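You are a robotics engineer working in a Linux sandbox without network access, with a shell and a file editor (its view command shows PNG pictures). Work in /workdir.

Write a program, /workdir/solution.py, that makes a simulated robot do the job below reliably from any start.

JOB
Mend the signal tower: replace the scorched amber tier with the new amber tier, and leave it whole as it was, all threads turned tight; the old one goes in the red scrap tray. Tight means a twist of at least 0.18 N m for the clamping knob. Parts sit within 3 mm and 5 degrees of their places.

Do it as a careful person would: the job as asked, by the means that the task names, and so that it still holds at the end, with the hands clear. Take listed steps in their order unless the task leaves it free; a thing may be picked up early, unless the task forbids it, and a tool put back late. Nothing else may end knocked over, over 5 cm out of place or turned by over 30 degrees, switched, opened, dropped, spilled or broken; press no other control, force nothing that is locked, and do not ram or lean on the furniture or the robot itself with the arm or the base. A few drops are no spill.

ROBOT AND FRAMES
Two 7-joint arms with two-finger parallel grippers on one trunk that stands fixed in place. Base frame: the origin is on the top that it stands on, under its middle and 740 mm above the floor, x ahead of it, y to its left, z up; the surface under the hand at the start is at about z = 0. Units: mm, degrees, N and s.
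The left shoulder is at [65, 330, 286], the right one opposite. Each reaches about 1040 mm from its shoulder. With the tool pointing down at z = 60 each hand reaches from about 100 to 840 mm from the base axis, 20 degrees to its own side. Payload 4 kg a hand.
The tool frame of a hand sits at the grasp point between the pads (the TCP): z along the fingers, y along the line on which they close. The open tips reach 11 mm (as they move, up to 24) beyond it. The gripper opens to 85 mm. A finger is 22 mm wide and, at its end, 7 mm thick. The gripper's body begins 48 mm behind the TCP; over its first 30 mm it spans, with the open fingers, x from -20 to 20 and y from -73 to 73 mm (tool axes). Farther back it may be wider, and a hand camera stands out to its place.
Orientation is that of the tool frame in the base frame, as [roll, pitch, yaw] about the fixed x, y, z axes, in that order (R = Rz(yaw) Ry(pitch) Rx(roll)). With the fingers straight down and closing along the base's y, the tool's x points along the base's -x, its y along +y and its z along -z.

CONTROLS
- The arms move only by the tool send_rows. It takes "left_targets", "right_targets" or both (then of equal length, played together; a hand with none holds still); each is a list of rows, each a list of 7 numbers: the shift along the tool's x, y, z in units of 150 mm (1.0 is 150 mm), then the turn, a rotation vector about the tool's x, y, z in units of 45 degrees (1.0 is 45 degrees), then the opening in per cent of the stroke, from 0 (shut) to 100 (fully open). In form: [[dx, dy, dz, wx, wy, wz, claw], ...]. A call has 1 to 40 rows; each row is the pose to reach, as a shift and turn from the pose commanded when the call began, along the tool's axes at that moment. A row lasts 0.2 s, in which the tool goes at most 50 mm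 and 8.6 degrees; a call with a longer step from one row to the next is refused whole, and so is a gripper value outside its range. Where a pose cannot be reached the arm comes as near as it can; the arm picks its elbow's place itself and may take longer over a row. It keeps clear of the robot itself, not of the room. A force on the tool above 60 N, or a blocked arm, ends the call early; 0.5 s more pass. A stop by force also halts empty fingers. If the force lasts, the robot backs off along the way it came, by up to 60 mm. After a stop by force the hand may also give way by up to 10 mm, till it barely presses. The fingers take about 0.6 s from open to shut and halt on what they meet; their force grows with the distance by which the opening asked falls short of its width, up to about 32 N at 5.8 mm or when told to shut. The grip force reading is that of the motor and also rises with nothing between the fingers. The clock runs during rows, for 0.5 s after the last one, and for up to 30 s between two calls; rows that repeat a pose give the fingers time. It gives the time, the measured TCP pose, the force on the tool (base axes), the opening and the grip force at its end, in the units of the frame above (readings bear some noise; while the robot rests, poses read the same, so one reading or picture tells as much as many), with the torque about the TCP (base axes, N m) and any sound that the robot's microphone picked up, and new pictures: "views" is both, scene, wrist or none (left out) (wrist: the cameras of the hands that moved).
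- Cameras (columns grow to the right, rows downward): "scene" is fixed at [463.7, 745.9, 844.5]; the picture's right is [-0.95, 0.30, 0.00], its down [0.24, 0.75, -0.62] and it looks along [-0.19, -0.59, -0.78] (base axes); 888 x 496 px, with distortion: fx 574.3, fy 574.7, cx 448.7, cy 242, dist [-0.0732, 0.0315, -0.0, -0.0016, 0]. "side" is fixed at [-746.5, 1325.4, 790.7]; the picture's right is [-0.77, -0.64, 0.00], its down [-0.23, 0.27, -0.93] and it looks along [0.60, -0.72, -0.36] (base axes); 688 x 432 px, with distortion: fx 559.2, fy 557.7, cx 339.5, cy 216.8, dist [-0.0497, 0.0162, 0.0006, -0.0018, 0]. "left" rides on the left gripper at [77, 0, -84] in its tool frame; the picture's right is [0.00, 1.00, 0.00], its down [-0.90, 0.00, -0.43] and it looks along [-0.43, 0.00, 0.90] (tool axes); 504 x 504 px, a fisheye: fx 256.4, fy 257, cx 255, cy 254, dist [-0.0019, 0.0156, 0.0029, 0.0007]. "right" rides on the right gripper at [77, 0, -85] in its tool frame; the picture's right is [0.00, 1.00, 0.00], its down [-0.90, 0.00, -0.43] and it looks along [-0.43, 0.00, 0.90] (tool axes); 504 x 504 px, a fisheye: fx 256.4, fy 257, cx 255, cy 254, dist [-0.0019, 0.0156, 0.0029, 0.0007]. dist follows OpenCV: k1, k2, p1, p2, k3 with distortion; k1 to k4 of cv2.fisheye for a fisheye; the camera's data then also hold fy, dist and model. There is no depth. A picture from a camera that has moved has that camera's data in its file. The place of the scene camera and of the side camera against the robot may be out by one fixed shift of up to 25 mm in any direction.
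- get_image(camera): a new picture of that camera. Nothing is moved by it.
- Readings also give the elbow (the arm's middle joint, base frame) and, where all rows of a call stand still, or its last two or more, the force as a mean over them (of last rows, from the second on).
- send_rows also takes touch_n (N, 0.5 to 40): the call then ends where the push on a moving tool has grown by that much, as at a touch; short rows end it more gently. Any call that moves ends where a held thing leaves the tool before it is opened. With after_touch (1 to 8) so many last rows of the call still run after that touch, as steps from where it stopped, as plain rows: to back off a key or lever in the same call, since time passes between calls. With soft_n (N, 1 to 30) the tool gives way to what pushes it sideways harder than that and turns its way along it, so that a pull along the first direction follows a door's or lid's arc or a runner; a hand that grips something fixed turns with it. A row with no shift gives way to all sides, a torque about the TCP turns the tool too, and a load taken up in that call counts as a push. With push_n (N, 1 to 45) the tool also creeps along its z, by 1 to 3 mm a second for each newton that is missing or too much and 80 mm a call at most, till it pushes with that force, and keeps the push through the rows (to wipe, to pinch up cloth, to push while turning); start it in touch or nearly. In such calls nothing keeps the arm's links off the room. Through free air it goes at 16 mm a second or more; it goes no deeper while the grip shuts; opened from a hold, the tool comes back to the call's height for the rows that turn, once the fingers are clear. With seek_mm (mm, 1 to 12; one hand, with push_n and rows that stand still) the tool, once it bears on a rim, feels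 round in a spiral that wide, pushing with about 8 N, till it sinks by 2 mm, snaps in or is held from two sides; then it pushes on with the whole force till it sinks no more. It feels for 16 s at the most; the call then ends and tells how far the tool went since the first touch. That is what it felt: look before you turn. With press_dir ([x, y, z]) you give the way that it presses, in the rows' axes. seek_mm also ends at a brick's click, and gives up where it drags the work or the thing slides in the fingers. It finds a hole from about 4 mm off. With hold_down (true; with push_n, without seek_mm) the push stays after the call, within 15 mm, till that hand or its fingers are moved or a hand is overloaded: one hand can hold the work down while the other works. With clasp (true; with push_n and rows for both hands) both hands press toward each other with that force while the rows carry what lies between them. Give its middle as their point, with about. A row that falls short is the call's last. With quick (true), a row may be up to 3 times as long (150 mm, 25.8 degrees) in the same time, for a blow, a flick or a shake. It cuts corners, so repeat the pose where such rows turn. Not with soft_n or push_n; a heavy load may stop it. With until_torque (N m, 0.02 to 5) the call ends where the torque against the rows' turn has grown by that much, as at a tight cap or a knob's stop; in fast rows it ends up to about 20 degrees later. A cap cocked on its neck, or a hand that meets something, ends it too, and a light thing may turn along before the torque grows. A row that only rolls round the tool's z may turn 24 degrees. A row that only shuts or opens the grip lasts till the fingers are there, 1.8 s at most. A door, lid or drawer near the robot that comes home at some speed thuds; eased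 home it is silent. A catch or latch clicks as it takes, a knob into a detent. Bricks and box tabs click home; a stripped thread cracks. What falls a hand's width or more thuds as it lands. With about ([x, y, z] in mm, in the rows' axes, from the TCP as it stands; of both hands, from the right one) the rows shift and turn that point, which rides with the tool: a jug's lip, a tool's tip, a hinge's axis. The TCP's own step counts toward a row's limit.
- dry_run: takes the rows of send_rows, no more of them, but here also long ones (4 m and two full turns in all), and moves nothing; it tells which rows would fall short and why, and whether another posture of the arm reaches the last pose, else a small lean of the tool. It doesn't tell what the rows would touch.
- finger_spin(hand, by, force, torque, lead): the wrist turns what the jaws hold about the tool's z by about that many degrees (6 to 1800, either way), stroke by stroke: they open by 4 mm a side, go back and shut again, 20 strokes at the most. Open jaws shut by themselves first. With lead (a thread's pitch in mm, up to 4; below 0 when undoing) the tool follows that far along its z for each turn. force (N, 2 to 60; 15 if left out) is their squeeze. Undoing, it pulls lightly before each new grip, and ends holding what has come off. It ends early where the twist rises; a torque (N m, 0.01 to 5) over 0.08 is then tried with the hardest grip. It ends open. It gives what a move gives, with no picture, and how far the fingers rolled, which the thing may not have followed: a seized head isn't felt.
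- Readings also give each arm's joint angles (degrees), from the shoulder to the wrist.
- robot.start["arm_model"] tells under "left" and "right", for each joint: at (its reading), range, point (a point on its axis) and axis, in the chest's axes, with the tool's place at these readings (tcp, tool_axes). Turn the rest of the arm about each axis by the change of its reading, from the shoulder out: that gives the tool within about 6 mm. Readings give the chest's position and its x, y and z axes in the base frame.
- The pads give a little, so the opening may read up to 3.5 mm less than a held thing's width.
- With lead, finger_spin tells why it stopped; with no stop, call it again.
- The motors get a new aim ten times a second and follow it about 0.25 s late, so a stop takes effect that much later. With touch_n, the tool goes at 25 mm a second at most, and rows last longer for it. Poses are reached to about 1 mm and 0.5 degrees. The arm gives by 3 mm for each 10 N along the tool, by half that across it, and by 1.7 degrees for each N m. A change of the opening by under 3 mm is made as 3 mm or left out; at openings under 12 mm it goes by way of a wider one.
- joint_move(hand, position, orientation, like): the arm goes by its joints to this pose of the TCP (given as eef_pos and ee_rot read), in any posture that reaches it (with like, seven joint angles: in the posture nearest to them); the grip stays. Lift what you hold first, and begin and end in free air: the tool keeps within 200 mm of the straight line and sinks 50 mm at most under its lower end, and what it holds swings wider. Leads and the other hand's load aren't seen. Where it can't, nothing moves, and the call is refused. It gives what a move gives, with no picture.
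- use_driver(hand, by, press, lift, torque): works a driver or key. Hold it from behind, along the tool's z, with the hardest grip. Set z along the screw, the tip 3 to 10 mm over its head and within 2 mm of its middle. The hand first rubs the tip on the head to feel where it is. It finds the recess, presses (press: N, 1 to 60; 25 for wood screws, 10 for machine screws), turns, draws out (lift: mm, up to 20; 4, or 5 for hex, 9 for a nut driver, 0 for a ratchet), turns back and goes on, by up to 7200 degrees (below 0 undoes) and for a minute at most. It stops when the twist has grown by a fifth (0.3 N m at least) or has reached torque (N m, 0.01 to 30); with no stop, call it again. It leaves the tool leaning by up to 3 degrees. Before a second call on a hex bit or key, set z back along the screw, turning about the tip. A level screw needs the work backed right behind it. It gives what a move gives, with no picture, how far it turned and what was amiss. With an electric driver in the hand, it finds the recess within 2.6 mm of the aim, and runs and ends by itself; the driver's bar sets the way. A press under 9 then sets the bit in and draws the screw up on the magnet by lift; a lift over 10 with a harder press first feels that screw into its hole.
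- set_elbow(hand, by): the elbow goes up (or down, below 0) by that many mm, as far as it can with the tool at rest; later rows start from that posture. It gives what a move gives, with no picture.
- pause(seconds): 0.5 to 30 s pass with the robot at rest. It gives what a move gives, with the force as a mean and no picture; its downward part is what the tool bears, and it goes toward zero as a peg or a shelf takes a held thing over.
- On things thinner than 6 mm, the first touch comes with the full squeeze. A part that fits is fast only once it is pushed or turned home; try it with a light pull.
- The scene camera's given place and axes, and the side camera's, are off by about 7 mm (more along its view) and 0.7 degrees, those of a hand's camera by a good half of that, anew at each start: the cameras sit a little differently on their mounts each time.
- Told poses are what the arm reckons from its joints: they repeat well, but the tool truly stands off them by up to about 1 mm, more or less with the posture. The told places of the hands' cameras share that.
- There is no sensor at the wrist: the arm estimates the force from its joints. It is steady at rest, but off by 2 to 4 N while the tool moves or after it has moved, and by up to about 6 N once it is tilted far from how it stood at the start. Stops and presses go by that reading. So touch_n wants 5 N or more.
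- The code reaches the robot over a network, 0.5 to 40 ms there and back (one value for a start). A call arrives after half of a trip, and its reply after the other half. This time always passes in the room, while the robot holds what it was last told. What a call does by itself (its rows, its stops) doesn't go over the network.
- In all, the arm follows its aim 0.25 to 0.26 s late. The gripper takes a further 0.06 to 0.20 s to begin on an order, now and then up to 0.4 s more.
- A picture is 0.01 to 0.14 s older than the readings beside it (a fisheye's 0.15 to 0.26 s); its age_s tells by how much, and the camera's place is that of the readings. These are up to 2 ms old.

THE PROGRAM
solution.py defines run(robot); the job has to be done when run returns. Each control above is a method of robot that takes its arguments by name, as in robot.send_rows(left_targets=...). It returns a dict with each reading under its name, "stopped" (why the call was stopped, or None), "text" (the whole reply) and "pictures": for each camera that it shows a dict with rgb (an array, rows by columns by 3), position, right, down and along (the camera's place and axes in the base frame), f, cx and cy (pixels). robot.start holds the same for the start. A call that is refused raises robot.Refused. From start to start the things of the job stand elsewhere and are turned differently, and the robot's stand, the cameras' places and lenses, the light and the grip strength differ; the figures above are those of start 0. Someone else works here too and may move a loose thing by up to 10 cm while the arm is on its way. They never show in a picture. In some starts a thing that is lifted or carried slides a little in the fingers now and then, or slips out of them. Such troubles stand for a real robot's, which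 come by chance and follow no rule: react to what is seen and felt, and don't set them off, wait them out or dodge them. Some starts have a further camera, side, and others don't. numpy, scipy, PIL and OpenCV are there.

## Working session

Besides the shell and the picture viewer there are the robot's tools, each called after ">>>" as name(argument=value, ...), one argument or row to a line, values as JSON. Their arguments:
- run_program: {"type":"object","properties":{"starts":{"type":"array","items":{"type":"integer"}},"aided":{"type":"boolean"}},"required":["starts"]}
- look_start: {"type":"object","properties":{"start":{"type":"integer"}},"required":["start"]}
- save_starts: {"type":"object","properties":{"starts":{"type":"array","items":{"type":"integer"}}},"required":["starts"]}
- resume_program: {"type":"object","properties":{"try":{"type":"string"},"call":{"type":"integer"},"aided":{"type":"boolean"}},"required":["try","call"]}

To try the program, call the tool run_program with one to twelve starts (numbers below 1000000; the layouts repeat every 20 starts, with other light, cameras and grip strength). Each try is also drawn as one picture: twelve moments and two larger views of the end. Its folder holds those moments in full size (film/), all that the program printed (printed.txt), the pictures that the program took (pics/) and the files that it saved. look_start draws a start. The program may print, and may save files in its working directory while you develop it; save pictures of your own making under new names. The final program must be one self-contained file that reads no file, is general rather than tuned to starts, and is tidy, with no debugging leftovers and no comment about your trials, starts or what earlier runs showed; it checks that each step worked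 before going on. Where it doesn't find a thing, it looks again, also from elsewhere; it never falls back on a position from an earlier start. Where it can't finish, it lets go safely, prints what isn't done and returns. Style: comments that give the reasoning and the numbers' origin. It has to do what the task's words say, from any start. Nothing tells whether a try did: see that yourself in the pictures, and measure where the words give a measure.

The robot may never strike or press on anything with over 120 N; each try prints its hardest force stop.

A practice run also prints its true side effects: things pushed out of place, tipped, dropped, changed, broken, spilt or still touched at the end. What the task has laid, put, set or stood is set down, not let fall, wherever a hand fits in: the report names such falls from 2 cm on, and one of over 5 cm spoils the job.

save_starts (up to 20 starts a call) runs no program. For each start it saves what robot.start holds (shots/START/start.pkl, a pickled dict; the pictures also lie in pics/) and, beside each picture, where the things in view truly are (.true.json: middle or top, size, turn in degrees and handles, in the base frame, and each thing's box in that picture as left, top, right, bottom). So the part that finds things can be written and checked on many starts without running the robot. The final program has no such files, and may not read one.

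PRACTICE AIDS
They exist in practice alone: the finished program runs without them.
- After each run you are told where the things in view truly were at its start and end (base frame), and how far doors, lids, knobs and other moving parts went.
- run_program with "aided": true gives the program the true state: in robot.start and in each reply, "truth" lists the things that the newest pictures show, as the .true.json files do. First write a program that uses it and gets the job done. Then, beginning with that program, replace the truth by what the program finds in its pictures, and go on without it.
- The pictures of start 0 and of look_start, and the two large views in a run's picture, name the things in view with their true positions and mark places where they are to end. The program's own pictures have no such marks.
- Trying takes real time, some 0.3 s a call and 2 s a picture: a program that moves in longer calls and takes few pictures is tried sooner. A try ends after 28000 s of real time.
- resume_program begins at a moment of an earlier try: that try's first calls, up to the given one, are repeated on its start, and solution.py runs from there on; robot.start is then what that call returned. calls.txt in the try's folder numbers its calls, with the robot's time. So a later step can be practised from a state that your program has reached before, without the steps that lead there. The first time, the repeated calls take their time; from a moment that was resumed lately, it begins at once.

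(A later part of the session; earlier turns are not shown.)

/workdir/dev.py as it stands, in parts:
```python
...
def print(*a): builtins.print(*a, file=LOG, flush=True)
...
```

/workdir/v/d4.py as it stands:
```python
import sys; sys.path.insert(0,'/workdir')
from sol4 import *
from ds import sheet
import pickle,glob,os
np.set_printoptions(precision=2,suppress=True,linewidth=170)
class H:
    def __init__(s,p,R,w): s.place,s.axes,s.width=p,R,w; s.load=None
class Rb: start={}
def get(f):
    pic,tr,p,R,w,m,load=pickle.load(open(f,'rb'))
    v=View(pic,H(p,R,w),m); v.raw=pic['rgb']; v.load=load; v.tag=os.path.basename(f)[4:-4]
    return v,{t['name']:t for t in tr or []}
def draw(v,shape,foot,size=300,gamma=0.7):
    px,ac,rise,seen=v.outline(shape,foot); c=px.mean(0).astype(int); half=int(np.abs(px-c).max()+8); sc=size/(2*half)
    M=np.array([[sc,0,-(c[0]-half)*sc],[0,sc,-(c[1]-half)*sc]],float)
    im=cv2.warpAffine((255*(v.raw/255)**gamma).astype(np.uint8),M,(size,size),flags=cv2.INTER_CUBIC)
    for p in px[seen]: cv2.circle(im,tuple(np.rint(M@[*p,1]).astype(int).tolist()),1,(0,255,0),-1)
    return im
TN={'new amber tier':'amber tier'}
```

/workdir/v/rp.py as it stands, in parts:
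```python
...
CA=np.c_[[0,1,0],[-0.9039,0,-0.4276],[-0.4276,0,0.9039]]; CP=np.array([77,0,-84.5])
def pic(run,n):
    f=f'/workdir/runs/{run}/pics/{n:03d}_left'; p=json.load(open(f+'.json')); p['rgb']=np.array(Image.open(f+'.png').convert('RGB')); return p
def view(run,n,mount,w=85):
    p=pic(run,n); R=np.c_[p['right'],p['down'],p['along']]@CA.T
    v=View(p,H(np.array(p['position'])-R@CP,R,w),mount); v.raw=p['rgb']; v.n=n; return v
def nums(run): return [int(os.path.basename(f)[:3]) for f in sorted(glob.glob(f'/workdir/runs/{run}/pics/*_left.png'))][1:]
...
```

>>> run_program(
  starts=[70012,70013,70014,70015,70016,70017,70018,70019,81109,92211,103300,114402],
)

```text
start 70012: the program ran to its end; ended at 714 s after 293 calls; force stops 0; side effects: none; picture: runs/046_start70012/film.png
truly, at the start (base frame, mm): green tier middle [365.0, 380.0, 54.0], turned -90.0 degrees; amber tier middle [277.0, 355.0, 18.0], turned 18.0 degrees; red tier middle [365.0, 380.0, 126.0], turned -90.0 degrees; buzzer middle [365.0, 380.0, 152.0], turned -90.0 degrees; clamping knob middle [365.0, 380.0, 172.0], turned -90.0 degrees; scorched amber tier middle [365.0, 380.0, 90.0], turned -90.0 degrees; red scrap tray top [365.0, 570.0, 4.0], turned -90.0 degrees; black plug middle [346.0, -75.0, 6.0], turned 180.0 degrees; red plug middle [308.0, -5.0, 6.0], turned 180.0 degrees; yellow plug middle [270.0, -90.0, 6.0], turned 180.0 degrees; blue plug middle [232.0, 35.0, 6.0], turned 180.0 degrees; wiring chart middle [684.0, -230.0, 133.0], turned -90.0 degrees; tower leaflet middle [635.0, 482.0, 133.0], turned -95.0 degrees
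truly, at the end (base frame, mm): green tier middle [366.0, 380.0, 54.0], turned -90.0 degrees; amber tier middle [365.0, 380.0, 90.0], turned 9.0 degrees; red tier middle [366.0, 380.0, 126.0], turned -90.0 degrees; buzzer middle [365.0, 380.0, 152.0], turned -85.0 degrees; clamping knob middle [365.0, 380.0, 172.0], turned 159.0 degrees; scorched amber tier middle [364.0, 571.0, 22.0], turned -60.0 degrees; red scrap tray top [365.0, 570.0, 4.0], turned -90.0 degrees; tower leaflet middle [635.0, 482.0, 133.0], turned -95.0 degrees; scrap tray middle [365.0, 570.0, 15.0], turned -90.0 degrees
The knob resists with 0.56 N m.
The tower is mended, and the scorched tier is in the tray.

start 70013: the program ran to its end; ended at 741 s after 289 calls; force stops 0; side effects: none; picture: runs/046_start70013/film.png
truly, at the start (base frame, mm): green tier middle [365.0, 180.0, 54.0], turned -90.0 degrees; amber tier middle [293.0, 87.0, 18.0], turned -33.0 degrees; red tier middle [365.0, 180.0, 126.0], turned -90.0 degrees; buzzer middle [365.0, 180.0, 152.0], turned -90.0 degrees; clamping knob middle [365.0, 180.0, 172.0], turned -90.0 degrees; scorched amber tier middle [365.0, 180.0, 90.0], turned -90.0 degrees; red scrap tray top [365.0, 370.0, 4.0], turned -90.0 degrees; tower leaflet middle [650.0, 74.0, 133.0], turned -99.0 degrees; scrap tray middle [365.0, 370.0, 15.0], turned -90.0 degrees; red tape gun middle [304.0, 704.0, 29.0], turned 10.0 degrees
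truly, at the end (base frame, mm): green tier middle [365.0, 180.0, 54.0], turned -90.0 degrees; amber tier middle [365.0, 181.0, 90.0], turned -24.0 degrees; red tier middle [365.0, 180.0, 126.0], turned -90.0 degrees; buzzer middle [365.0, 180.0, 152.0], turned -91.0 degrees; clamping knob middle [365.0, 180.0, 172.0], turned -25.0 degrees; scorched amber tier middle [364.0, 370.0, 22.0], turned -64.0 degrees; red scrap tray top [365.0, 370.0, 4.0], turned -90.0 degrees; scrap tray middle [365.0, 370.0, 15.0], turned -90.0 degrees; tower leaflet middle [650.0, 74.0, 133.0], turned -99.0 degrees
The knob resists with 0.40 N m.
The tower is mended, and the scorched tier is in the tray.

start 70014: the program ran to its end; ended at 726 s after 285 calls; force stops 0; side effects: none; picture: runs/046_start70014/film.png
truly, at the start (base frame, mm): green tier middle [365.0, 230.0, 54.0], turned -90.0 degrees; amber tier middle [420.0, 10.0, 18.0], turned 7.0 degrees; red tier middle [365.0, 230.0, 126.0], turned -90.0 degrees; buzzer middle [365.0, 230.0, 152.0], turned -90.0 degrees; clamping knob middle [365.0, 230.0, 172.0], turned -90.0 degrees; scorched amber tier middle [365.0, 230.0, 90.0], turned -90.0 degrees; red scrap tray top [365.0, 420.0, 4.0], turned -90.0 degrees; scrap tray middle [365.0, 420.0, 15.0], turned -90.0 degrees; red plug middle [308.0, -155.0, 6.0], turned 179.0 degrees; blue plug middle [232.0, -115.0, 6.0], turned 179.0 degrees; red tape gun middle [304.0, 754.0, 29.0], turned 10.0 degrees; black plug middle [346.0, -225.0, 6.0], turned 179.0 degrees; tower leaflet middle [615.0, 300.0, 133.0], turned -81.0 degrees
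truly, at the end (base frame, mm): green tier middle [365.0, 230.0, 54.0], turned -90.0 degrees; amber tier middle [365.0, 229.0, 90.0], turned 7.0 degrees; red tier middle [365.0, 230.0, 126.0], turned -90.0 degrees; buzzer middle [365.0, 229.0, 152.0], turned -101.0 degrees; clamping knob middle [365.0, 230.0, 172.0], turned -25.0 degrees; scorched amber tier middle [364.0, 421.0, 22.0], turned -60.0 degrees; red scrap tray top [365.0, 420.0, 4.0], turned -90.0 degrees; tower leaflet middle [615.0, 300.0, 133.0], turned -81.0 degrees; scrap tray middle [365.0, 420.0, 15.0], turned -90.0 degrees
The knob resists with 0.42 N m.
The tower is mended, and the scorched tier is in the tray.

start 70015: the program ran to its end; ended at 721 s after 284 calls; force stops 0; side effects: none; picture: runs/046_start70015/film.png
truly, at the start (base frame, mm): green tier middle [365.0, 180.0, 54.0], turned -90.0 degrees; amber tier middle [331.0, 42.0, 18.0], turned 154.0 degrees; red tier middle [365.0, 180.0, 126.0], turned -90.0 degrees; buzzer middle [365.0, 180.0, 152.0], turned -90.0 degrees; clamping knob middle [365.0, 180.0, 172.0], turned -90.0 degrees; scorched amber tier middle [365.0, 180.0, 90.0], turned -90.0 degrees; red scrap tray top [365.0, 370.0, 4.0], turned -90.0 degrees; tower leaflet middle [592.0, 287.0, 133.0], turned -81.0 degrees; scrap tray middle [365.0, 370.0, 15.0], turned -90.0 degrees
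truly, at the end (base frame, mm): green tier middle [364.0, 180.0, 54.0], turned -90.0 degrees; amber tier middle [365.0, 179.0, 90.0], turned 135.0 degrees; red tier middle [365.0, 180.0, 126.0], turned -89.0 degrees; buzzer middle [365.0, 180.0, 152.0], turned -90.0 degrees; clamping knob middle [365.0, 180.0, 172.0], turned -26.0 degrees; scorched amber tier middle [365.0, 370.0, 22.0], turned -60.0 degrees; red scrap tray top [365.0, 370.0, 4.0], turned -90.0 degrees; tower leaflet middle [592.0, 287.0, 133.0], turned -81.0 degrees; scrap tray middle [365.0, 370.0, 15.0], turned -90.0 degrees
The knob resists with 0.36 N m.
The tower is mended, and the scorched tier is in the tray.

start 70016: the program ran to its end; ended at 729 s after 282 calls; force stops 0; side effects: none; picture: runs/046_start70016/film.png
truly, at the start (base frame, mm): green tier middle [365.0, 230.0, 54.0], turned -90.0 degrees; amber tier middle [324.0, 121.0, 18.0], turned -46.0 degrees; red tier middle [365.0, 230.0, 126.0], turned -90.0 degrees; buzzer middle [365.0, 230.0, 152.0], turned -90.0 degrees; clamping knob middle [365.0, 230.0, 172.0], turned -90.0 degrees; scorched amber tier middle [365.0, 230.0, 90.0], turned -90.0 degrees; red scrap tray top [365.0, 420.0, 4.0], turned -90.0 degrees; scrap tray middle [365.0, 420.0, 15.0], turned -90.0 degrees
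truly, at the end (base frame, mm): green tier middle [366.0, 230.0, 54.0], turned -90.0 degrees; amber tier middle [365.0, 229.0, 90.0], turned -36.0 degrees; red tier middle [365.0, 229.0, 126.0], turned -83.0 degrees; buzzer middle [365.0, 230.0, 152.0], turned -95.0 degrees; clamping knob middle [365.0, 230.0, 172.0], turned -33.0 degrees; scorched amber tier middle [364.0, 420.0, 22.0], turned -60.0 degrees; red scrap tray top [365.0, 420.0, 4.0], turned -90.0 degrees; tower leaflet middle [606.0, 232.0, 133.0], turned -83.0 degrees; scrap tray middle [365.0, 420.0, 15.0], turned -90.0 degrees
The knob resists with 0.56 N m.
The tower is mended, and the scorched tier is in the tray.

start 70017: the program ran to its end; ended at 754 s after 313 calls; force stops 0; side effects: none; picture: runs/046_start70017/film.png
truly, at the start (base frame, mm): green tier middle [365.0, 280.0, 54.0], turned -90.0 degrees; amber tier middle [260.0, 351.0, 18.0], turned 161.0 degrees; red tier middle [365.0, 280.0, 126.0], turned -90.0 degrees; buzzer middle [365.0, 280.0, 152.0], turned -90.0 degrees; clamping knob middle [365.0, 280.0, 172.0], turned -90.0 degrees; scorched amber tier middle [365.0, 280.0, 90.0], turned -90.0 degrees; red scrap tray top [365.0, 470.0, 4.0], turned -90.0 degrees; scrap tray middle [365.0, 470.0, 15.0], turned -90.0 degrees; tower leaflet middle [644.0, 257.0, 133.0], turned -80.0 degrees; red plug middle [308.0, -105.0, 6.0], turned 179.0 degrees
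truly, at the end (base frame, mm): green tier middle [365.0, 280.0, 54.0], turned -90.0 degrees; amber tier middle [365.0, 279.0, 90.0], turned 16.0 degrees; red tier middle [365.0, 280.0, 126.0], turned -84.0 degrees; buzzer middle [365.0, 279.0, 152.0], turned -90.0 degrees; clamping knob middle [365.0, 280.0, 172.0], turned -18.0 degrees; scorched amber tier middle [364.0, 470.0, 22.0], turned -60.0 degrees; red scrap tray top [365.0, 470.0, 4.0], turned -90.0 degrees; tower leaflet middle [644.0, 257.0, 133.0], turned -80.0 degrees; scrap tray middle [365.0, 470.0, 15.0], turned -90.0 degrees
new amber tier: it is not seen where it was
The knob resists with 0.37 N m.
The tower is mended, and the scorched tier is in the tray.

start 70018: the program ran to its end; ended at 712 s after 283 calls; force stops 0; side effects: none; picture: runs/046_start70018/film.png
truly, at the start (base frame, mm): green tier middle [365.0, 380.0, 54.0], turned -90.0 degrees; amber tier middle [225.0, 341.0, 18.0], turned -175.0 degrees; red tier middle [365.0, 380.0, 126.0], turned -90.0 degrees; buzzer middle [365.0, 380.0, 152.0], turned -90.0 degrees; clamping knob middle [365.0, 380.0, 172.0], turned -90.0 degrees; scorched amber tier middle [365.0, 380.0, 90.0], turned -90.0 degrees; red scrap tray top [365.0, 570.0, 4.0], turned -90.0 degrees; tower leaflet middle [564.0, 446.0, 133.0], turned -89.0 degrees; red plug middle [308.0, -5.0, 6.0], turned 179.0 degrees; scrap tray middle [365.0, 570.0, 15.0], turned -90.0 degrees; black plug middle [346.0, -75.0, 6.0], turned 179.0 degrees; blue plug middle [232.0, 35.0, 6.0], turned 179.0 degrees; yellow plug middle [270.0, -90.0, 6.0], turned 179.0 degrees
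truly, at the end (base frame, mm): green tier middle [365.0, 380.0, 54.0], turned -90.0 degrees; amber tier middle [365.0, 379.0, 90.0], turned -175.0 degrees; red tier middle [365.0, 381.0, 126.0], turned -90.0 degrees; buzzer middle [365.0, 379.0, 152.0], turned -90.0 degrees; clamping knob middle [365.0, 380.0, 172.0], turned 161.0 degrees; scorched amber tier middle [365.0, 569.0, 22.0], turned -110.0 degrees; red scrap tray top [365.0, 570.0, 4.0], turned -90.0 degrees; tower leaflet middle [564.0, 446.0, 133.0], turned -89.0 degrees; scrap tray middle [365.0, 570.0, 15.0], turned -90.0 degrees
The knob resists with 0.44 N m.
The tower is mended, and the scorched tier is in the tray.

start 70019: the program ran to its end; ended at 766 s after 297 calls; force stops 0; side effects: none; picture: runs/046_start70019/film.png
truly, at the start (base frame, mm): green tier middle [365.0, 180.0, 54.0], turned -90.0 degrees; amber tier middle [429.0, 255.0, 18.0], turned 83.0 degrees; red tier middle [365.0, 180.0, 126.0], turned -90.0 degrees; buzzer middle [365.0, 180.0, 152.0], turned -90.0 degrees; clamping knob middle [365.0, 180.0, 172.0], turned -90.0 degrees; scorched amber tier middle [365.0, 180.0, 90.0], turned -90.0 degrees; red scrap tray top [365.0, 370.0, 4.0], turned -90.0 degrees; tower leaflet middle [630.0, 295.0, 133.0], turned -101.0 degrees; scrap tray middle [365.0, 370.0, 15.0], turned -90.0 degrees
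truly, at the end (base frame, mm): green tier middle [365.0, 180.0, 54.0], turned -90.0 degrees; amber tier middle [365.0, 179.0, 90.0], turned -76.0 degrees; red tier middle [365.0, 180.0, 126.0], turned -90.0 degrees; buzzer middle [365.0, 179.0, 152.0], turned -100.0 degrees; clamping knob middle [365.0, 180.0, 172.0], turned -29.0 degrees; scorched amber tier middle [365.0, 370.0, 22.0], turned -60.0 degrees; red scrap tray top [365.0, 370.0, 4.0], turned -90.0 degrees; scrap tray middle [365.0, 370.0, 15.0], turned -90.0 degrees; tower leaflet middle [630.0, 295.0, 133.0], turned -101.0 degrees
The knob resists with 0.31 N m.
The tower is mended, and the scorched tier is in the tray.

start 81109: the program ran to its end; ended at 731 s after 285 calls; force stops 0; side effects: none; picture: runs/046_start81109/film.png
truly, at the start (base frame, mm): green tier middle [365.0, 180.0, 54.0], turned -90.0 degrees; amber tier middle [365.0, -19.0, 18.0], turned -144.0 degrees; red tier middle [365.0, 180.0, 126.0], turned -90.0 degrees; buzzer middle [365.0, 180.0, 152.0], turned -90.0 degrees; clamping knob middle [365.0, 180.0, 172.0], turned -90.0 degrees; scorched amber tier middle [365.0, 180.0, 90.0], turned -90.0 degrees; red scrap tray top [365.0, 370.0, 4.0], turned -90.0 degrees; tower leaflet middle [602.0, 189.0, 133.0], turned -90.0 degrees; blue plug middle [232.0, -165.0, 6.0], turned 179.0 degrees; red plug middle [308.0, -205.0, 6.0], turned 179.0 degrees
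truly, at the end (base frame, mm): green tier middle [365.0, 180.0, 54.0], turned -90.0 degrees; amber tier middle [365.0, 179.0, 90.0], turned -144.0 degrees; red tier middle [364.0, 180.0, 126.0], turned -90.0 degrees; buzzer middle [364.0, 180.0, 152.0], turned -102.0 degrees; clamping knob middle [365.0, 180.0, 172.0], turned -27.0 degrees; scorched amber tier middle [367.0, 370.0, 22.0], turned -59.0 degrees; red scrap tray top [365.0, 370.0, 4.0], turned -90.0 degrees; tower leaflet middle [602.0, 189.0, 133.0], turned -90.0 degrees; scrap tray middle [365.0, 370.0, 15.0], turned -90.0 degrees
The knob resists with 0.47 N m.
The tower is mended, and the scorched tier is in the tray.

start 92211: the program ran to its end; ended at 769 s after 294 calls; force stops 0; side effects: none; picture: runs/046_start92211/film.png
truly, at the start (base frame, mm): green tier middle [365.0, 180.0, 54.0], turned -90.0 degrees; amber tier middle [404.0, 18.0, 18.0], turned 50.0 degrees; red tier middle [365.0, 180.0, 126.0], turned -90.0 degrees; buzzer middle [365.0, 180.0, 152.0], turned -90.0 degrees; clamping knob middle [365.0, 180.0, 172.0], turned -90.0 degrees; scorched amber tier middle [365.0, 180.0, 90.0], turned -90.0 degrees; red scrap tray top [365.0, 370.0, 4.0], turned -90.0 degrees; tower leaflet middle [611.0, 220.0, 133.0], turned -81.0 degrees; scrap tray middle [365.0, 370.0, 15.0], turned -90.0 degrees
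truly, at the end (base frame, mm): green tier middle [365.0, 180.0, 54.0], turned -90.0 degrees; amber tier middle [365.0, 181.0, 90.0], turned 49.0 degrees; red tier middle [365.0, 181.0, 126.0], turned -97.0 degrees; buzzer middle [365.0, 180.0, 152.0], turned -90.0 degrees; clamping knob middle [365.0, 180.0, 172.0], turned -19.0 degrees; scorched amber tier middle [366.0, 370.0, 22.0], turned -60.0 degrees; red scrap tray top [365.0, 370.0, 4.0], turned -90.0 degrees; tower leaflet middle [611.0, 220.0, 133.0], turned -81.0 degrees; scrap tray middle [365.0, 370.0, 15.0], turned -90.0 degrees
new amber tier: it is not between the fingers
The knob resists with 0.53 N m.
The tower is mended, and the scorched tier is in the tray.

start 103300: the program ran to its end; ended at 724 s after 295 calls; force stops 0; side effects: none; picture: runs/046_start103300/film.png
truly, at the start (base frame, mm): green tier middle [365.0, 230.0, 54.0], turned -90.0 degrees; amber tier middle [216.0, 42.0, 18.0], turned 136.0 degrees; red tier middle [365.0, 230.0, 126.0], turned -90.0 degrees; buzzer middle [365.0, 230.0, 152.0], turned -90.0 degrees; clamping knob middle [365.0, 230.0, 172.0], turned -90.0 degrees; scorched amber tier middle [365.0, 230.0, 90.0], turned -90.0 degrees; red scrap tray top [365.0, 420.0, 4.0], turned -90.0 degrees; scrap tray middle [365.0, 420.0, 15.0], turned -90.0 degrees; tower leaflet middle [588.0, 188.0, 133.0], turned -80.0 degrees; red plug middle [308.0, -155.0, 6.0], turned 179.0 degrees; blue plug middle [232.0, -115.0, 6.0], turned 179.0 degrees
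truly, at the end (base frame, mm): green tier middle [366.0, 230.0, 54.0], turned -90.0 degrees; amber tier middle [365.0, 229.0, 90.0], turned 135.0 degrees; red tier middle [366.0, 230.0, 126.0], turned -90.0 degrees; buzzer middle [365.0, 230.0, 152.0], turned -90.0 degrees; clamping knob middle [365.0, 230.0, 172.0], turned 153.0 degrees; scorched amber tier middle [366.0, 420.0, 22.0], turned -60.0 degrees; red scrap tray top [365.0, 420.0, 4.0], turned -90.0 degrees; tower leaflet middle [588.0, 188.0, 133.0], turned -80.0 degrees; scrap tray middle [365.0, 420.0, 15.0], turned -90.0 degrees
The knob resists with 0.56 N m.
The tower is mended, and the scorched tier is in the tray.

start 114402: the program ran to its end; ended at 719 s after 274 calls; force stops 0; side effects: none; picture: runs/046_start114402/film.png
truly, at the start (base frame, mm): green tier middle [365.0, 180.0, 54.0], turned -90.0 degrees; amber tier middle [253.0, 61.0, 18.0], turned 160.0 degrees; red tier middle [365.0, 180.0, 126.0], turned -90.0 degrees; buzzer middle [365.0, 180.0, 152.0], turned -90.0 degrees; clamping knob middle [365.0, 180.0, 172.0], turned -90.0 degrees; scorched amber tier middle [365.0, 180.0, 90.0], turned -90.0 degrees; red scrap tray top [365.0, 370.0, 4.0], turned -90.0 degrees; tower leaflet middle [617.0, 283.0, 133.0], turned -101.0 degrees; scrap tray middle [365.0, 370.0, 15.0], turned -90.0 degrees; red tape gun middle [304.0, 704.0, 29.0], turned 10.0 degrees
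truly, at the end (base frame, mm): green tier middle [366.0, 180.0, 54.0], turned -90.0 degrees; amber tier middle [365.0, 180.0, 90.0], turned 160.0 degrees; red tier middle [366.0, 180.0, 126.0], turned -90.0 degrees; buzzer middle [365.0, 180.0, 152.0], turned -90.0 degrees; clamping knob middle [365.0, 180.0, 172.0], turned -28.0 degrees; scorched amber tier middle [364.0, 370.0, 22.0], turned -60.0 degrees; red scrap tray top [365.0, 370.0, 4.0], turned -90.0 degrees; tower leaflet middle [617.0, 283.0, 133.0], turned -101.0 degrees; scrap tray middle [365.0, 370.0, 15.0], turned -90.0 degrees
The knob resists with 0.57 N m.
The tower is mended, and the scorched tier is in the tray.
```

```bash
cd /workdir/v; cat > ev.py <<'E'
from rp import *
run,a,b=sys.argv[1],int(sys.argv[2]),int(sys.argv[3]); ims=[]
for n in nums(run):
    if a<=n<=b:
        p=pic(run,n); R=np.c_[p['right'],p['down'],p['along']]@CA.T; t=np.array(p['position'])-R@CP
        print(n,np.round(t).astype(int).tolist(),end='; ')
        im=cv2.resize(p['rgb'][...,::-1],(220,220),interpolation=3).copy(); cv2.putText(im,f'{run[9:]}:{n}',(2,14),0,0.5,(0,255,255),1); ims.append(im)
print()
while len(ims)%7: ims.append(ims[0]*0)
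cv2.imwrite(sys.argv[4],np.vstack([np.hstack(ims[i:i+7]) for i in range(0,len(ims),7)]))
E
python3 ev.py 046_start70017 165 215 e1.png; python3 ev.py 046_start92211 160 200 e2.png; python3 -c "
import cv2,numpy as np
cv2.imwrite('e.png',np.vstack([cv2.imread('e1.png'),cv2.imread('e2.png')]))"
```

```text
171 [260, 350, 226]; 178 [260, 349, 84]; 188 [260, 350, 225]; 194 [188, 326, 85]; 197 [188, 327, 25]; 208 [367, 278, 225]; 211 [365, 278, 202]; 214 [367, 277, 202]; 
164 [366, 369, 224]; 168 [401, 17, 226]; 173 [402, 17, 85]; 176 [403, 17, 25]; 187 [404, 17, 225]; 193 [396, 42, 85]; 
```

View /workdir/v/e.png

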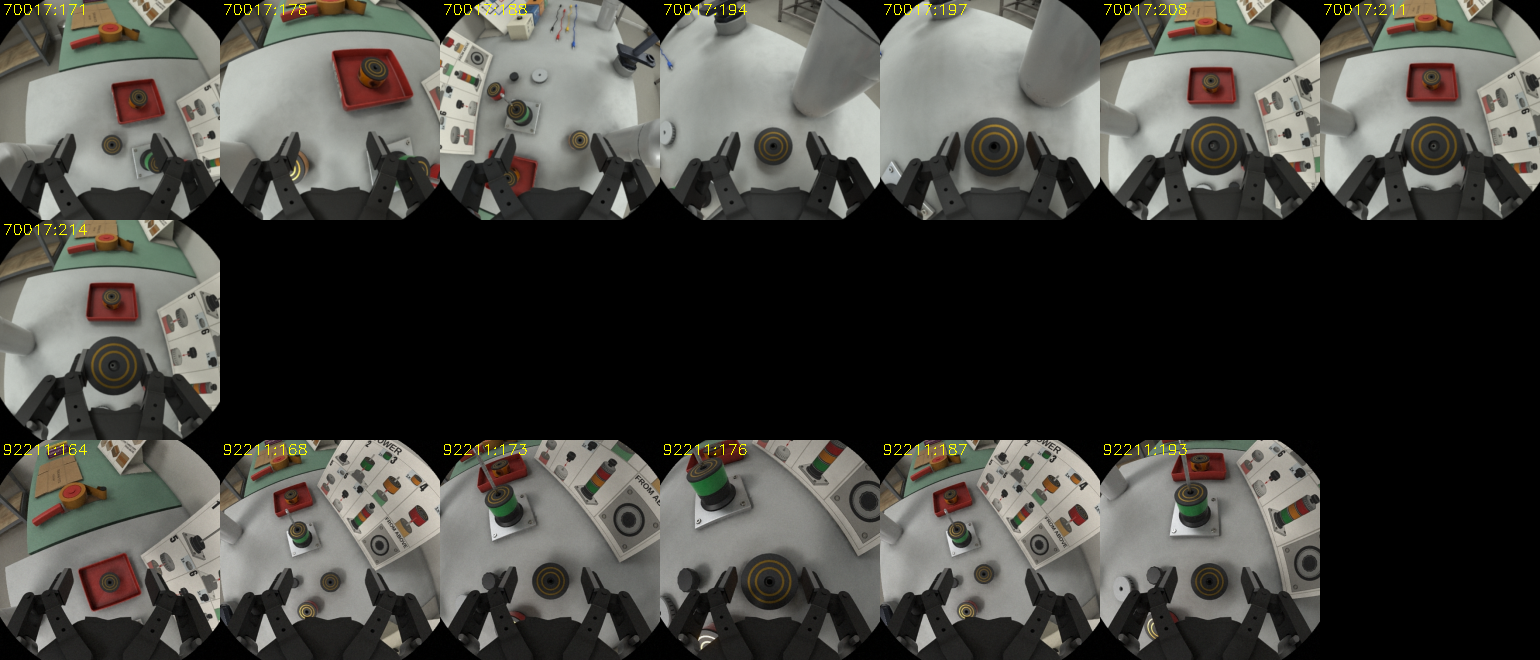

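>>> run_program(
  starts=[125501,136603,147704,158805,169906,171007,182108,193210,204312,215417,226518,237619],
)

```text
start 125501: the program ran to its end; ended at 724 s after 278 calls; force stops 0; side effects: none; picture: runs/047_start125501/film.png
truly, at the start (base frame, mm): green tier middle [365.0, 230.0, 54.0], turned -90.0 degrees; amber tier middle [258.0, 122.0, 18.0], turned 45.0 degrees; red tier middle [365.0, 230.0, 126.0], turned -90.0 degrees; buzzer middle [365.0, 230.0, 152.0], turned -90.0 degrees; clamping knob middle [365.0, 230.0, 172.0], turned -90.0 degrees; scorched amber tier middle [365.0, 230.0, 90.0], turned -90.0 degrees; red scrap tray top [365.0, 420.0, 4.0], turned -90.0 degrees; tower leaflet middle [613.0, 257.0, 133.0], turned -82.0 degrees; red plug middle [308.0, -155.0, 6.0], turned 180.0 degrees
truly, at the end (base frame, mm): green tier middle [364.0, 230.0, 54.0], turned -90.0 degrees; amber tier middle [364.0, 230.0, 90.0], turned 45.0 degrees; red tier middle [366.0, 230.0, 126.0], turned -85.0 degrees; buzzer middle [365.0, 230.0, 152.0], turned -77.0 degrees; clamping knob middle [365.0, 230.0, 172.0], turned -56.0 degrees; scorched amber tier middle [365.0, 421.0, 22.0], turned -66.0 degrees; red scrap tray top [365.0, 420.0, 4.0], turned -90.0 degrees; tower leaflet middle [613.0, 257.0, 133.0], turned -82.0 degrees; scrap tray middle [365.0, 420.0, 15.0], turned -90.0 degrees
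The knob resists with 0.66 N m.
The tower is mended, and the scorched tier is in the tray.

start 136603: the program ran to its end; ended at 719 s after 289 calls; force stops 0; side effects: none; picture: runs/047_start136603/film.png
truly, at the start (base frame, mm): green tier middle [365.0, 280.0, 54.0], turned -90.0 degrees; amber tier middle [410.0, 139.0, 18.0], turned -81.0 degrees; red tier middle [365.0, 280.0, 126.0], turned -90.0 degrees; buzzer middle [365.0, 280.0, 152.0], turned -90.0 degrees; clamping knob middle [365.0, 280.0, 172.0], turned -90.0 degrees; scorched amber tier middle [365.0, 280.0, 90.0], turned -90.0 degrees; red scrap tray top [365.0, 470.0, 4.0], turned -90.0 degrees; red plug middle [308.0, -105.0, 6.0], turned 180.0 degrees; scrap tray middle [365.0, 470.0, 15.0], turned -90.0 degrees; blue plug middle [232.0, -65.0, 6.0], turned 180.0 degrees; black plug middle [346.0, -175.0, 6.0], turned 180.0 degrees; yellow plug middle [270.0, -190.0, 6.0], turned 180.0 degrees
truly, at the end (base frame, mm): green tier middle [364.0, 280.0, 54.0], turned -90.0 degrees; amber tier middle [365.0, 280.0, 90.0], turned -81.0 degrees; red tier middle [365.0, 280.0, 126.0], turned -89.0 degrees; buzzer middle [365.0, 280.0, 152.0], turned -80.0 degrees; clamping knob middle [365.0, 280.0, 172.0], turned 160.0 degrees; scorched amber tier middle [363.0, 471.0, 22.0], turned -60.0 degrees; red scrap tray top [365.0, 470.0, 4.0], turned -90.0 degrees; scrap tray middle [365.0, 470.0, 15.0], turned -90.0 degrees; tower leaflet middle [667.0, 308.0, 133.0], turned -92.0 degrees
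The knob resists with 0.36 N m.
The tower is mended, and the scorched tier is in the tray.

start 147704: the program ran to its end; ended at 724 s after 281 calls; force stops 0; side effects: none; picture: runs/047_start147704/film.png
truly, at the start (base frame, mm): green tier middle [365.0, 180.0, 54.0], turned -90.0 degrees; amber tier middle [296.0, 18.0, 18.0], turned -119.0 degrees; red tier middle [365.0, 180.0, 126.0], turned -90.0 degrees; buzzer middle [365.0, 180.0, 152.0], turned -90.0 degrees; clamping knob middle [365.0, 180.0, 172.0], turned -90.0 degrees; scorched amber tier middle [365.0, 180.0, 90.0], turned -90.0 degrees; red scrap tray top [365.0, 370.0, 4.0], turned -90.0 degrees; red plug middle [308.0, -205.0, 6.0], turned 179.0 degrees; blue plug middle [232.0, -165.0, 6.0], turned 179.0 degrees; tower leaflet middle [571.0, 283.0, 133.0], turned -90.0 degrees; black plug middle [346.0, -275.0, 6.0], turned 179.0 degrees; scrap tray middle [365.0, 370.0, 15.0], turned -90.0 degrees
truly, at the end (base frame, mm): green tier middle [365.0, 180.0, 54.0], turned -90.0 degrees; amber tier middle [364.0, 180.0, 90.0], turned -119.0 degrees; red tier middle [365.0, 179.0, 126.0], turned -90.0 degrees; buzzer middle [365.0, 180.0, 152.0], turned -90.0 degrees; clamping knob middle [365.0, 180.0, 172.0], turned -22.0 degrees; scorched amber tier middle [365.0, 369.0, 22.0], turned -111.0 degrees; red scrap tray top [365.0, 370.0, 4.0], turned -90.0 degrees; tower leaflet middle [571.0, 283.0, 133.0], turned -90.0 degrees; scrap tray middle [365.0, 370.0, 15.0], turned -90.0 degrees
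The knob resists with 0.41 N m.
The tower is mended, and the scorched tier is in the tray.

start 158805: the program ran to its end; ended at 716 s after 280 calls; force stops 0; side effects: none; picture: runs/047_start158805/film.png
truly, at the start (base frame, mm): green tier middle [365.0, 180.0, 54.0], turned -90.0 degrees; amber tier middle [248.0, 31.0, 18.0], turned -2.0 degrees; red tier middle [365.0, 180.0, 126.0], turned -90.0 degrees; buzzer middle [365.0, 180.0, 152.0], turned -90.0 degrees; clamping knob middle [365.0, 180.0, 172.0], turned -90.0 degrees; scorched amber tier middle [365.0, 180.0, 90.0], turned -90.0 degrees; red scrap tray top [365.0, 370.0, 4.0], turned -90.0 degrees; scrap tray middle [365.0, 370.0, 15.0], turned -90.0 degrees
truly, at the end (base frame, mm): green tier middle [366.0, 180.0, 54.0], turned -90.0 degrees; amber tier middle [366.0, 180.0, 90.0], turned -13.0 degrees; red tier middle [366.0, 180.0, 126.0], turned -96.0 degrees; buzzer middle [366.0, 180.0, 152.0], turned -79.0 degrees; clamping knob middle [365.0, 180.0, 172.0], turned -17.0 degrees; scorched amber tier middle [364.0, 370.0, 22.0], turned -61.0 degrees; red scrap tray top [365.0, 370.0, 4.0], turned -90.0 degrees; tower leaflet middle [611.0, 142.0, 133.0], turned -91.0 degrees; scrap tray middle [365.0, 370.0, 15.0], turned -90.0 degrees
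The knob resists with 0.43 N m.
The tower is mended, and the scorched tier is in the tray.

start 169906: the program ran to its end; ended at 723 s after 285 calls; force stops 0; side effects: none; picture: runs/047_start169906/film.png
truly, at the start (base frame, mm): green tier middle [365.0, 180.0, 54.0], turned -90.0 degrees; amber tier middle [447.0, 211.0, 18.0], turned -139.0 degrees; red tier middle [365.0, 180.0, 126.0], turned -90.0 degrees; buzzer middle [365.0, 180.0, 152.0], turned -90.0 degrees; clamping knob middle [365.0, 180.0, 172.0], turned -90.0 degrees; scorched amber tier middle [365.0, 180.0, 90.0], turned -90.0 degrees; red scrap tray top [365.0, 370.0, 4.0], turned -90.0 degrees; scrap tray middle [365.0, 370.0, 15.0], turned -90.0 degrees; tower leaflet middle [623.0, 192.0, 133.0], turned -87.0 degrees; red plug middle [308.0, -205.0, 6.0], turned 179.0 degrees; blue plug middle [232.0, -165.0, 6.0], turned 179.0 degrees; red tape gun middle [304.0, 704.0, 29.0], turned 10.0 degrees; black plug middle [346.0, -275.0, 6.0], turned 179.0 degrees
truly, at the end (base frame, mm): green tier middle [364.0, 180.0, 54.0], turned -90.0 degrees; amber tier middle [365.0, 181.0, 90.0], turned 48.0 degrees; red tier middle [365.0, 180.0, 126.0], turned -90.0 degrees; buzzer middle [365.0, 180.0, 152.0], turned -90.0 degrees; clamping knob middle [365.0, 180.0, 172.0], turned -21.0 degrees; scorched amber tier middle [365.0, 370.0, 22.0], turned -60.0 degrees; red scrap tray top [365.0, 370.0, 4.0], turned -90.0 degrees; tower leaflet middle [623.0, 192.0, 133.0], turned -87.0 degrees; scrap tray middle [365.0, 370.0, 15.0], turned -90.0 degrees
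The knob resists with 0.49 N m.
The tower is mended, and the scorched tier is in the tray.

start 171007: the program ran to its end; ended at 718 s after 277 calls; force stops 0; side effects: none; picture: runs/047_start171007/film.png
truly, at the start (base frame, mm): green tier middle [365.0, 180.0, 54.0], turned -90.0 degrees; amber tier middle [328.0, 88.0, 18.0], turned -167.0 degrees; red tier middle [365.0, 180.0, 126.0], turned -90.0 degrees; buzzer middle [365.0, 180.0, 152.0], turned -90.0 degrees; clamping knob middle [365.0, 180.0, 172.0], turned -90.0 degrees; scorched amber tier middle [365.0, 180.0, 90.0], turned -90.0 degrees; red scrap tray top [365.0, 370.0, 4.0], turned -90.0 degrees; scrap tray middle [365.0, 370.0, 15.0], turned -90.0 degrees; red tape gun middle [304.0, 704.0, 29.0], turned 10.0 degrees
truly, at the end (base frame, mm): green tier middle [365.0, 180.0, 54.0], turned -90.0 degrees; amber tier middle [365.0, 180.0, 90.0], turned -148.0 degrees; red tier middle [366.0, 180.0, 126.0], turned -90.0 degrees; buzzer middle [365.0, 179.0, 152.0], turned -90.0 degrees; clamping knob middle [365.0, 180.0, 172.0], turned -19.0 degrees; scorched amber tier middle [364.0, 370.0, 22.0], turned -60.0 degrees; red scrap tray top [365.0, 370.0, 4.0], turned -90.0 degrees; scrap tray middle [365.0, 370.0, 15.0], turned -90.0 degrees; tower leaflet middle [653.0, 232.0, 133.0], turned -98.0 degrees
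The knob resists with 0.54 N m.
The tower is mended, and the scorched tier is in the tray.

start 182108: the program ran to its end; ended at 740 s after 286 calls; force stops 0; side effects: none; picture: runs/047_start182108/film.png
truly, at the start (base frame, mm): green tier middle [365.0, 280.0, 54.0], turned -90.0 degrees; amber tier middle [386.0, 124.0, 18.0], turned 69.0 degrees; red tier middle [365.0, 280.0, 126.0], turned -90.0 degrees; buzzer middle [365.0, 280.0, 152.0], turned -90.0 degrees; clamping knob middle [365.0, 280.0, 172.0], turned -90.0 degrees; scorched amber tier middle [365.0, 280.0, 90.0], turned -90.0 degrees; red scrap tray top [365.0, 470.0, 4.0], turned -90.0 degrees; tower leaflet middle [603.0, 192.0, 133.0], turned -102.0 degrees; red plug middle [308.0, -105.0, 6.0], turned 179.0 degrees; blue plug middle [232.0, -65.0, 6.0], turned 179.0 degrees; black plug middle [346.0, -175.0, 6.0], turned 179.0 degrees; yellow plug middle [270.0, -190.0, 6.0], turned 179.0 degrees
truly, at the end (base frame, mm): green tier middle [365.0, 280.0, 54.0], turned -90.0 degrees; amber tier middle [365.0, 279.0, 90.0], turned 70.0 degrees; red tier middle [365.0, 281.0, 126.0], turned -91.0 degrees; buzzer middle [365.0, 280.0, 152.0], turned -90.0 degrees; clamping knob middle [365.0, 280.0, 172.0], turned -20.0 degrees; scorched amber tier middle [364.0, 471.0, 22.0], turned -61.0 degrees; red scrap tray top [365.0, 470.0, 4.0], turned -90.0 degrees; tower leaflet middle [603.0, 192.0, 133.0], turned -102.0 degrees; scrap tray middle [365.0, 470.0, 15.0], turned -90.0 degrees
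The knob resists with 0.44 N m.
The tower is mended, and the scorched tier is in the tray.

start 193210: the program ran to its end; ended at 721 s after 282 calls; force stops 0; side effects: none; picture: runs/047_start193210/film.png
truly, at the start (base frame, mm): green tier middle [365.0, 180.0, 54.0], turned -90.0 degrees; amber tier middle [210.0, 34.0, 18.0], turned -38.0 degrees; red tier middle [365.0, 180.0, 126.0], turned -90.0 degrees; buzzer middle [365.0, 180.0, 152.0], turned -90.0 degrees; clamping knob middle [365.0, 180.0, 172.0], turned -90.0 degrees; scorched amber tier middle [365.0, 180.0, 90.0], turned -90.0 degrees; red scrap tray top [365.0, 370.0, 4.0], turned -90.0 degrees; tower leaflet middle [549.0, 58.0, 133.0], turned -89.0 degrees; scrap tray middle [365.0, 370.0, 15.0], turned -90.0 degrees
truly, at the end (base frame, mm): green tier middle [365.0, 180.0, 54.0], turned -90.0 degrees; amber tier middle [365.0, 181.0, 90.0], turned -54.0 degrees; red tier middle [364.0, 180.0, 126.0], turned -91.0 degrees; buzzer middle [365.0, 180.0, 152.0], turned -89.0 degrees; clamping knob middle [365.0, 180.0, 172.0], turned -20.0 degrees; scorched amber tier middle [365.0, 371.0, 22.0], turned -105.0 degrees; red scrap tray top [365.0, 370.0, 4.0], turned -90.0 degrees; tower leaflet middle [549.0, 58.0, 133.0], turned -89.0 degrees; scrap tray middle [365.0, 370.0, 15.0], turned -90.0 degrees
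The knob resists with 0.33 N m.
The tower is mended, and the scorched tier is in the tray.

start 204312: the program ran to its end; ended at 706 s after 285 calls; force stops 0; side effects: none; picture: runs/047_start204312/film.png
truly, at the start (base frame, mm): green tier middle [365.0, 380.0, 54.0], turned -90.0 degrees; amber tier middle [277.0, 355.0, 18.0], turned 18.0 degrees; red tier middle [365.0, 380.0, 126.0], turned -90.0 degrees; buzzer middle [365.0, 380.0, 152.0], turned -90.0 degrees; clamping knob middle [365.0, 380.0, 172.0], turned -90.0 degrees; scorched amber tier middle [365.0, 380.0, 90.0], turned -90.0 degrees; red scrap tray top [365.0, 570.0, 4.0], turned -90.0 degrees
truly, at the end (base frame, mm): green tier middle [364.0, 380.0, 54.0], turned -90.0 degrees; amber tier middle [365.0, 380.0, 90.0], turned 8.0 degrees; red tier middle [365.0, 381.0, 126.0], turned -90.0 degrees; buzzer middle [364.0, 380.0, 152.0], turned -89.0 degrees; clamping knob middle [365.0, 380.0, 172.0], turned 158.0 degrees; scorched amber tier middle [364.0, 571.0, 22.0], turned -60.0 degrees; red scrap tray top [365.0, 570.0, 4.0], turned -90.0 degrees; scrap tray middle [365.0, 570.0, 15.0], turned -90.0 degrees; tower leaflet middle [635.0, 482.0, 133.0], turned -95.0 degrees
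The knob resists with 0.51 N m.
The tower is mended, and the scorched tier is in the tray.

start 215417: the program ran to its end; ended at 765 s after 298 calls; force stops 0; side effects: none; picture: runs/047_start215417/film.png
truly, at the start (base frame, mm): green tier middle [365.0, 280.0, 54.0], turned -90.0 degrees; amber tier middle [260.0, 351.0, 18.0], turned 161.0 degrees; red tier middle [365.0, 280.0, 126.0], turned -90.0 degrees; buzzer middle [365.0, 280.0, 152.0], turned -90.0 degrees; clamping knob middle [365.0, 280.0, 172.0], turned -90.0 degrees; scorched amber tier middle [365.0, 280.0, 90.0], turned -90.0 degrees; red scrap tray top [365.0, 470.0, 4.0], turned -90.0 degrees; scrap tray middle [365.0, 470.0, 15.0], turned -90.0 degrees
truly, at the end (base frame, mm): green tier middle [365.0, 280.0, 54.0], turned -90.0 degrees; amber tier middle [366.0, 280.0, 90.0], turned -29.0 degrees; red tier middle [365.0, 279.0, 126.0], turned -91.0 degrees; buzzer middle [366.0, 280.0, 152.0], turned -90.0 degrees; clamping knob middle [365.0, 280.0, 172.0], turned -24.0 degrees; scorched amber tier middle [364.0, 469.0, 22.0], turned -60.0 degrees; red scrap tray top [365.0, 470.0, 4.0], turned -90.0 degrees; tower leaflet middle [644.0, 257.0, 133.0], turned -80.0 degrees; scrap tray middle [365.0, 470.0, 15.0], turned -90.0 degrees
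The knob resists with 0.40 N m.
The tower is mended, and the scorched tier is in the tray.

start 226518: the program ran to its end; ended at 719 s after 289 calls; force stops 0; side effects: none; picture: runs/047_start226518/film.png
truly, at the start (base frame, mm): green tier middle [365.0, 380.0, 54.0], turned -90.0 degrees; amber tier middle [225.0, 341.0, 18.0], turned -175.0 degrees; red tier middle [365.0, 380.0, 126.0], turned -90.0 degrees; buzzer middle [365.0, 380.0, 152.0], turned -90.0 degrees; clamping knob middle [365.0, 380.0, 172.0], turned -90.0 degrees; scorched amber tier middle [365.0, 380.0, 90.0], turned -90.0 degrees; red scrap tray top [365.0, 570.0, 4.0], turned -90.0 degrees; tower leaflet middle [564.0, 446.0, 133.0], turned -89.0 degrees; red plug middle [308.0, -5.0, 6.0], turned 180.0 degrees; blue plug middle [232.0, 35.0, 6.0], turned 180.0 degrees; black plug middle [346.0, -75.0, 6.0], turned 180.0 degrees; scrap tray middle [365.0, 570.0, 15.0], turned -90.0 degrees; yellow plug middle [270.0, -90.0, 6.0], turned 180.0 degrees
truly, at the end (base frame, mm): green tier middle [365.0, 380.0, 54.0], turned -90.0 degrees; amber tier middle [365.0, 380.0, 90.0], turned -175.0 degrees; red tier middle [366.0, 380.0, 126.0], turned -90.0 degrees; buzzer middle [365.0, 379.0, 152.0], turned -90.0 degrees; clamping knob middle [365.0, 380.0, 172.0], turned -144.0 degrees; scorched amber tier middle [364.0, 571.0, 22.0], turned -110.0 degrees; red scrap tray top [365.0, 570.0, 4.0], turned -90.0 degrees; tower leaflet middle [564.0, 446.0, 133.0], turned -89.0 degrees; scrap tray middle [365.0, 570.0, 15.0], turned -90.0 degrees
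The knob resists with 0.53 N m.
The tower is mended, and the scorched tier is in the tray.

start 237619: the program ran to its end; ended at 748 s after 297 calls; force stops 0; side effects: none; picture: runs/047_start237619/film.png
truly, at the start (base frame, mm): green tier middle [365.0, 180.0, 54.0], turned -90.0 degrees; amber tier middle [429.0, 255.0, 18.0], turned 83.0 degrees; red tier middle [365.0, 180.0, 126.0], turned -90.0 degrees; buzzer middle [365.0, 180.0, 152.0], turned -90.0 degrees; clamping knob middle [365.0, 180.0, 172.0], turned -90.0 degrees; scorched amber tier middle [365.0, 180.0, 90.0], turned -90.0 degrees; red scrap tray top [365.0, 370.0, 4.0], turned -90.0 degrees; scrap tray middle [365.0, 370.0, 15.0], turned -90.0 degrees; blue plug middle [232.0, -165.0, 6.0], turned 179.0 degrees; red plug middle [308.0, -205.0, 6.0], turned 179.0 degrees; tower leaflet middle [630.0, 295.0, 133.0], turned -101.0 degrees; red tape gun middle [304.0, 704.0, 29.0], turned 10.0 degrees
truly, at the end (base frame, mm): green tier middle [365.0, 180.0, 54.0], turned -90.0 degrees; amber tier middle [365.0, 180.0, 90.0], turned -76.0 degrees; red tier middle [366.0, 180.0, 126.0], turned -84.0 degrees; buzzer middle [365.0, 180.0, 152.0], turned -89.0 degrees; clamping knob middle [365.0, 180.0, 172.0], turned -20.0 degrees; scorched amber tier middle [366.0, 371.0, 22.0], turned -60.0 degrees; red scrap tray top [365.0, 370.0, 4.0], turned -90.0 degrees; scrap tray middle [365.0, 370.0, 15.0], turned -90.0 degrees; tower leaflet middle [630.0, 295.0, 133.0], turned -101.0 degrees
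red tier: it is not seen where it was
The knob resists with 0.54 N m.
The tower is mended, and the scorched tier is in the tray.
```

```bash
cd /workdir/v; python3 ev.py 047_start237619 195 240 e1.png; cmp ../solution.py ../sol4.py && cmp ../solution.py ../runs/047_start237619/solution.py && echo same
```

```text
200 [365, 178, 224]; 204 [235, 84, 226]; 209 [235, 86, 87]; 215 [235, 85, 225]; 221 [191, -1, 87]; 224 [189, 0, 28]; 231 [364, 177, 225]; 234 [365, 179, 205]; 237 [365, 178, 204]; 
same
```

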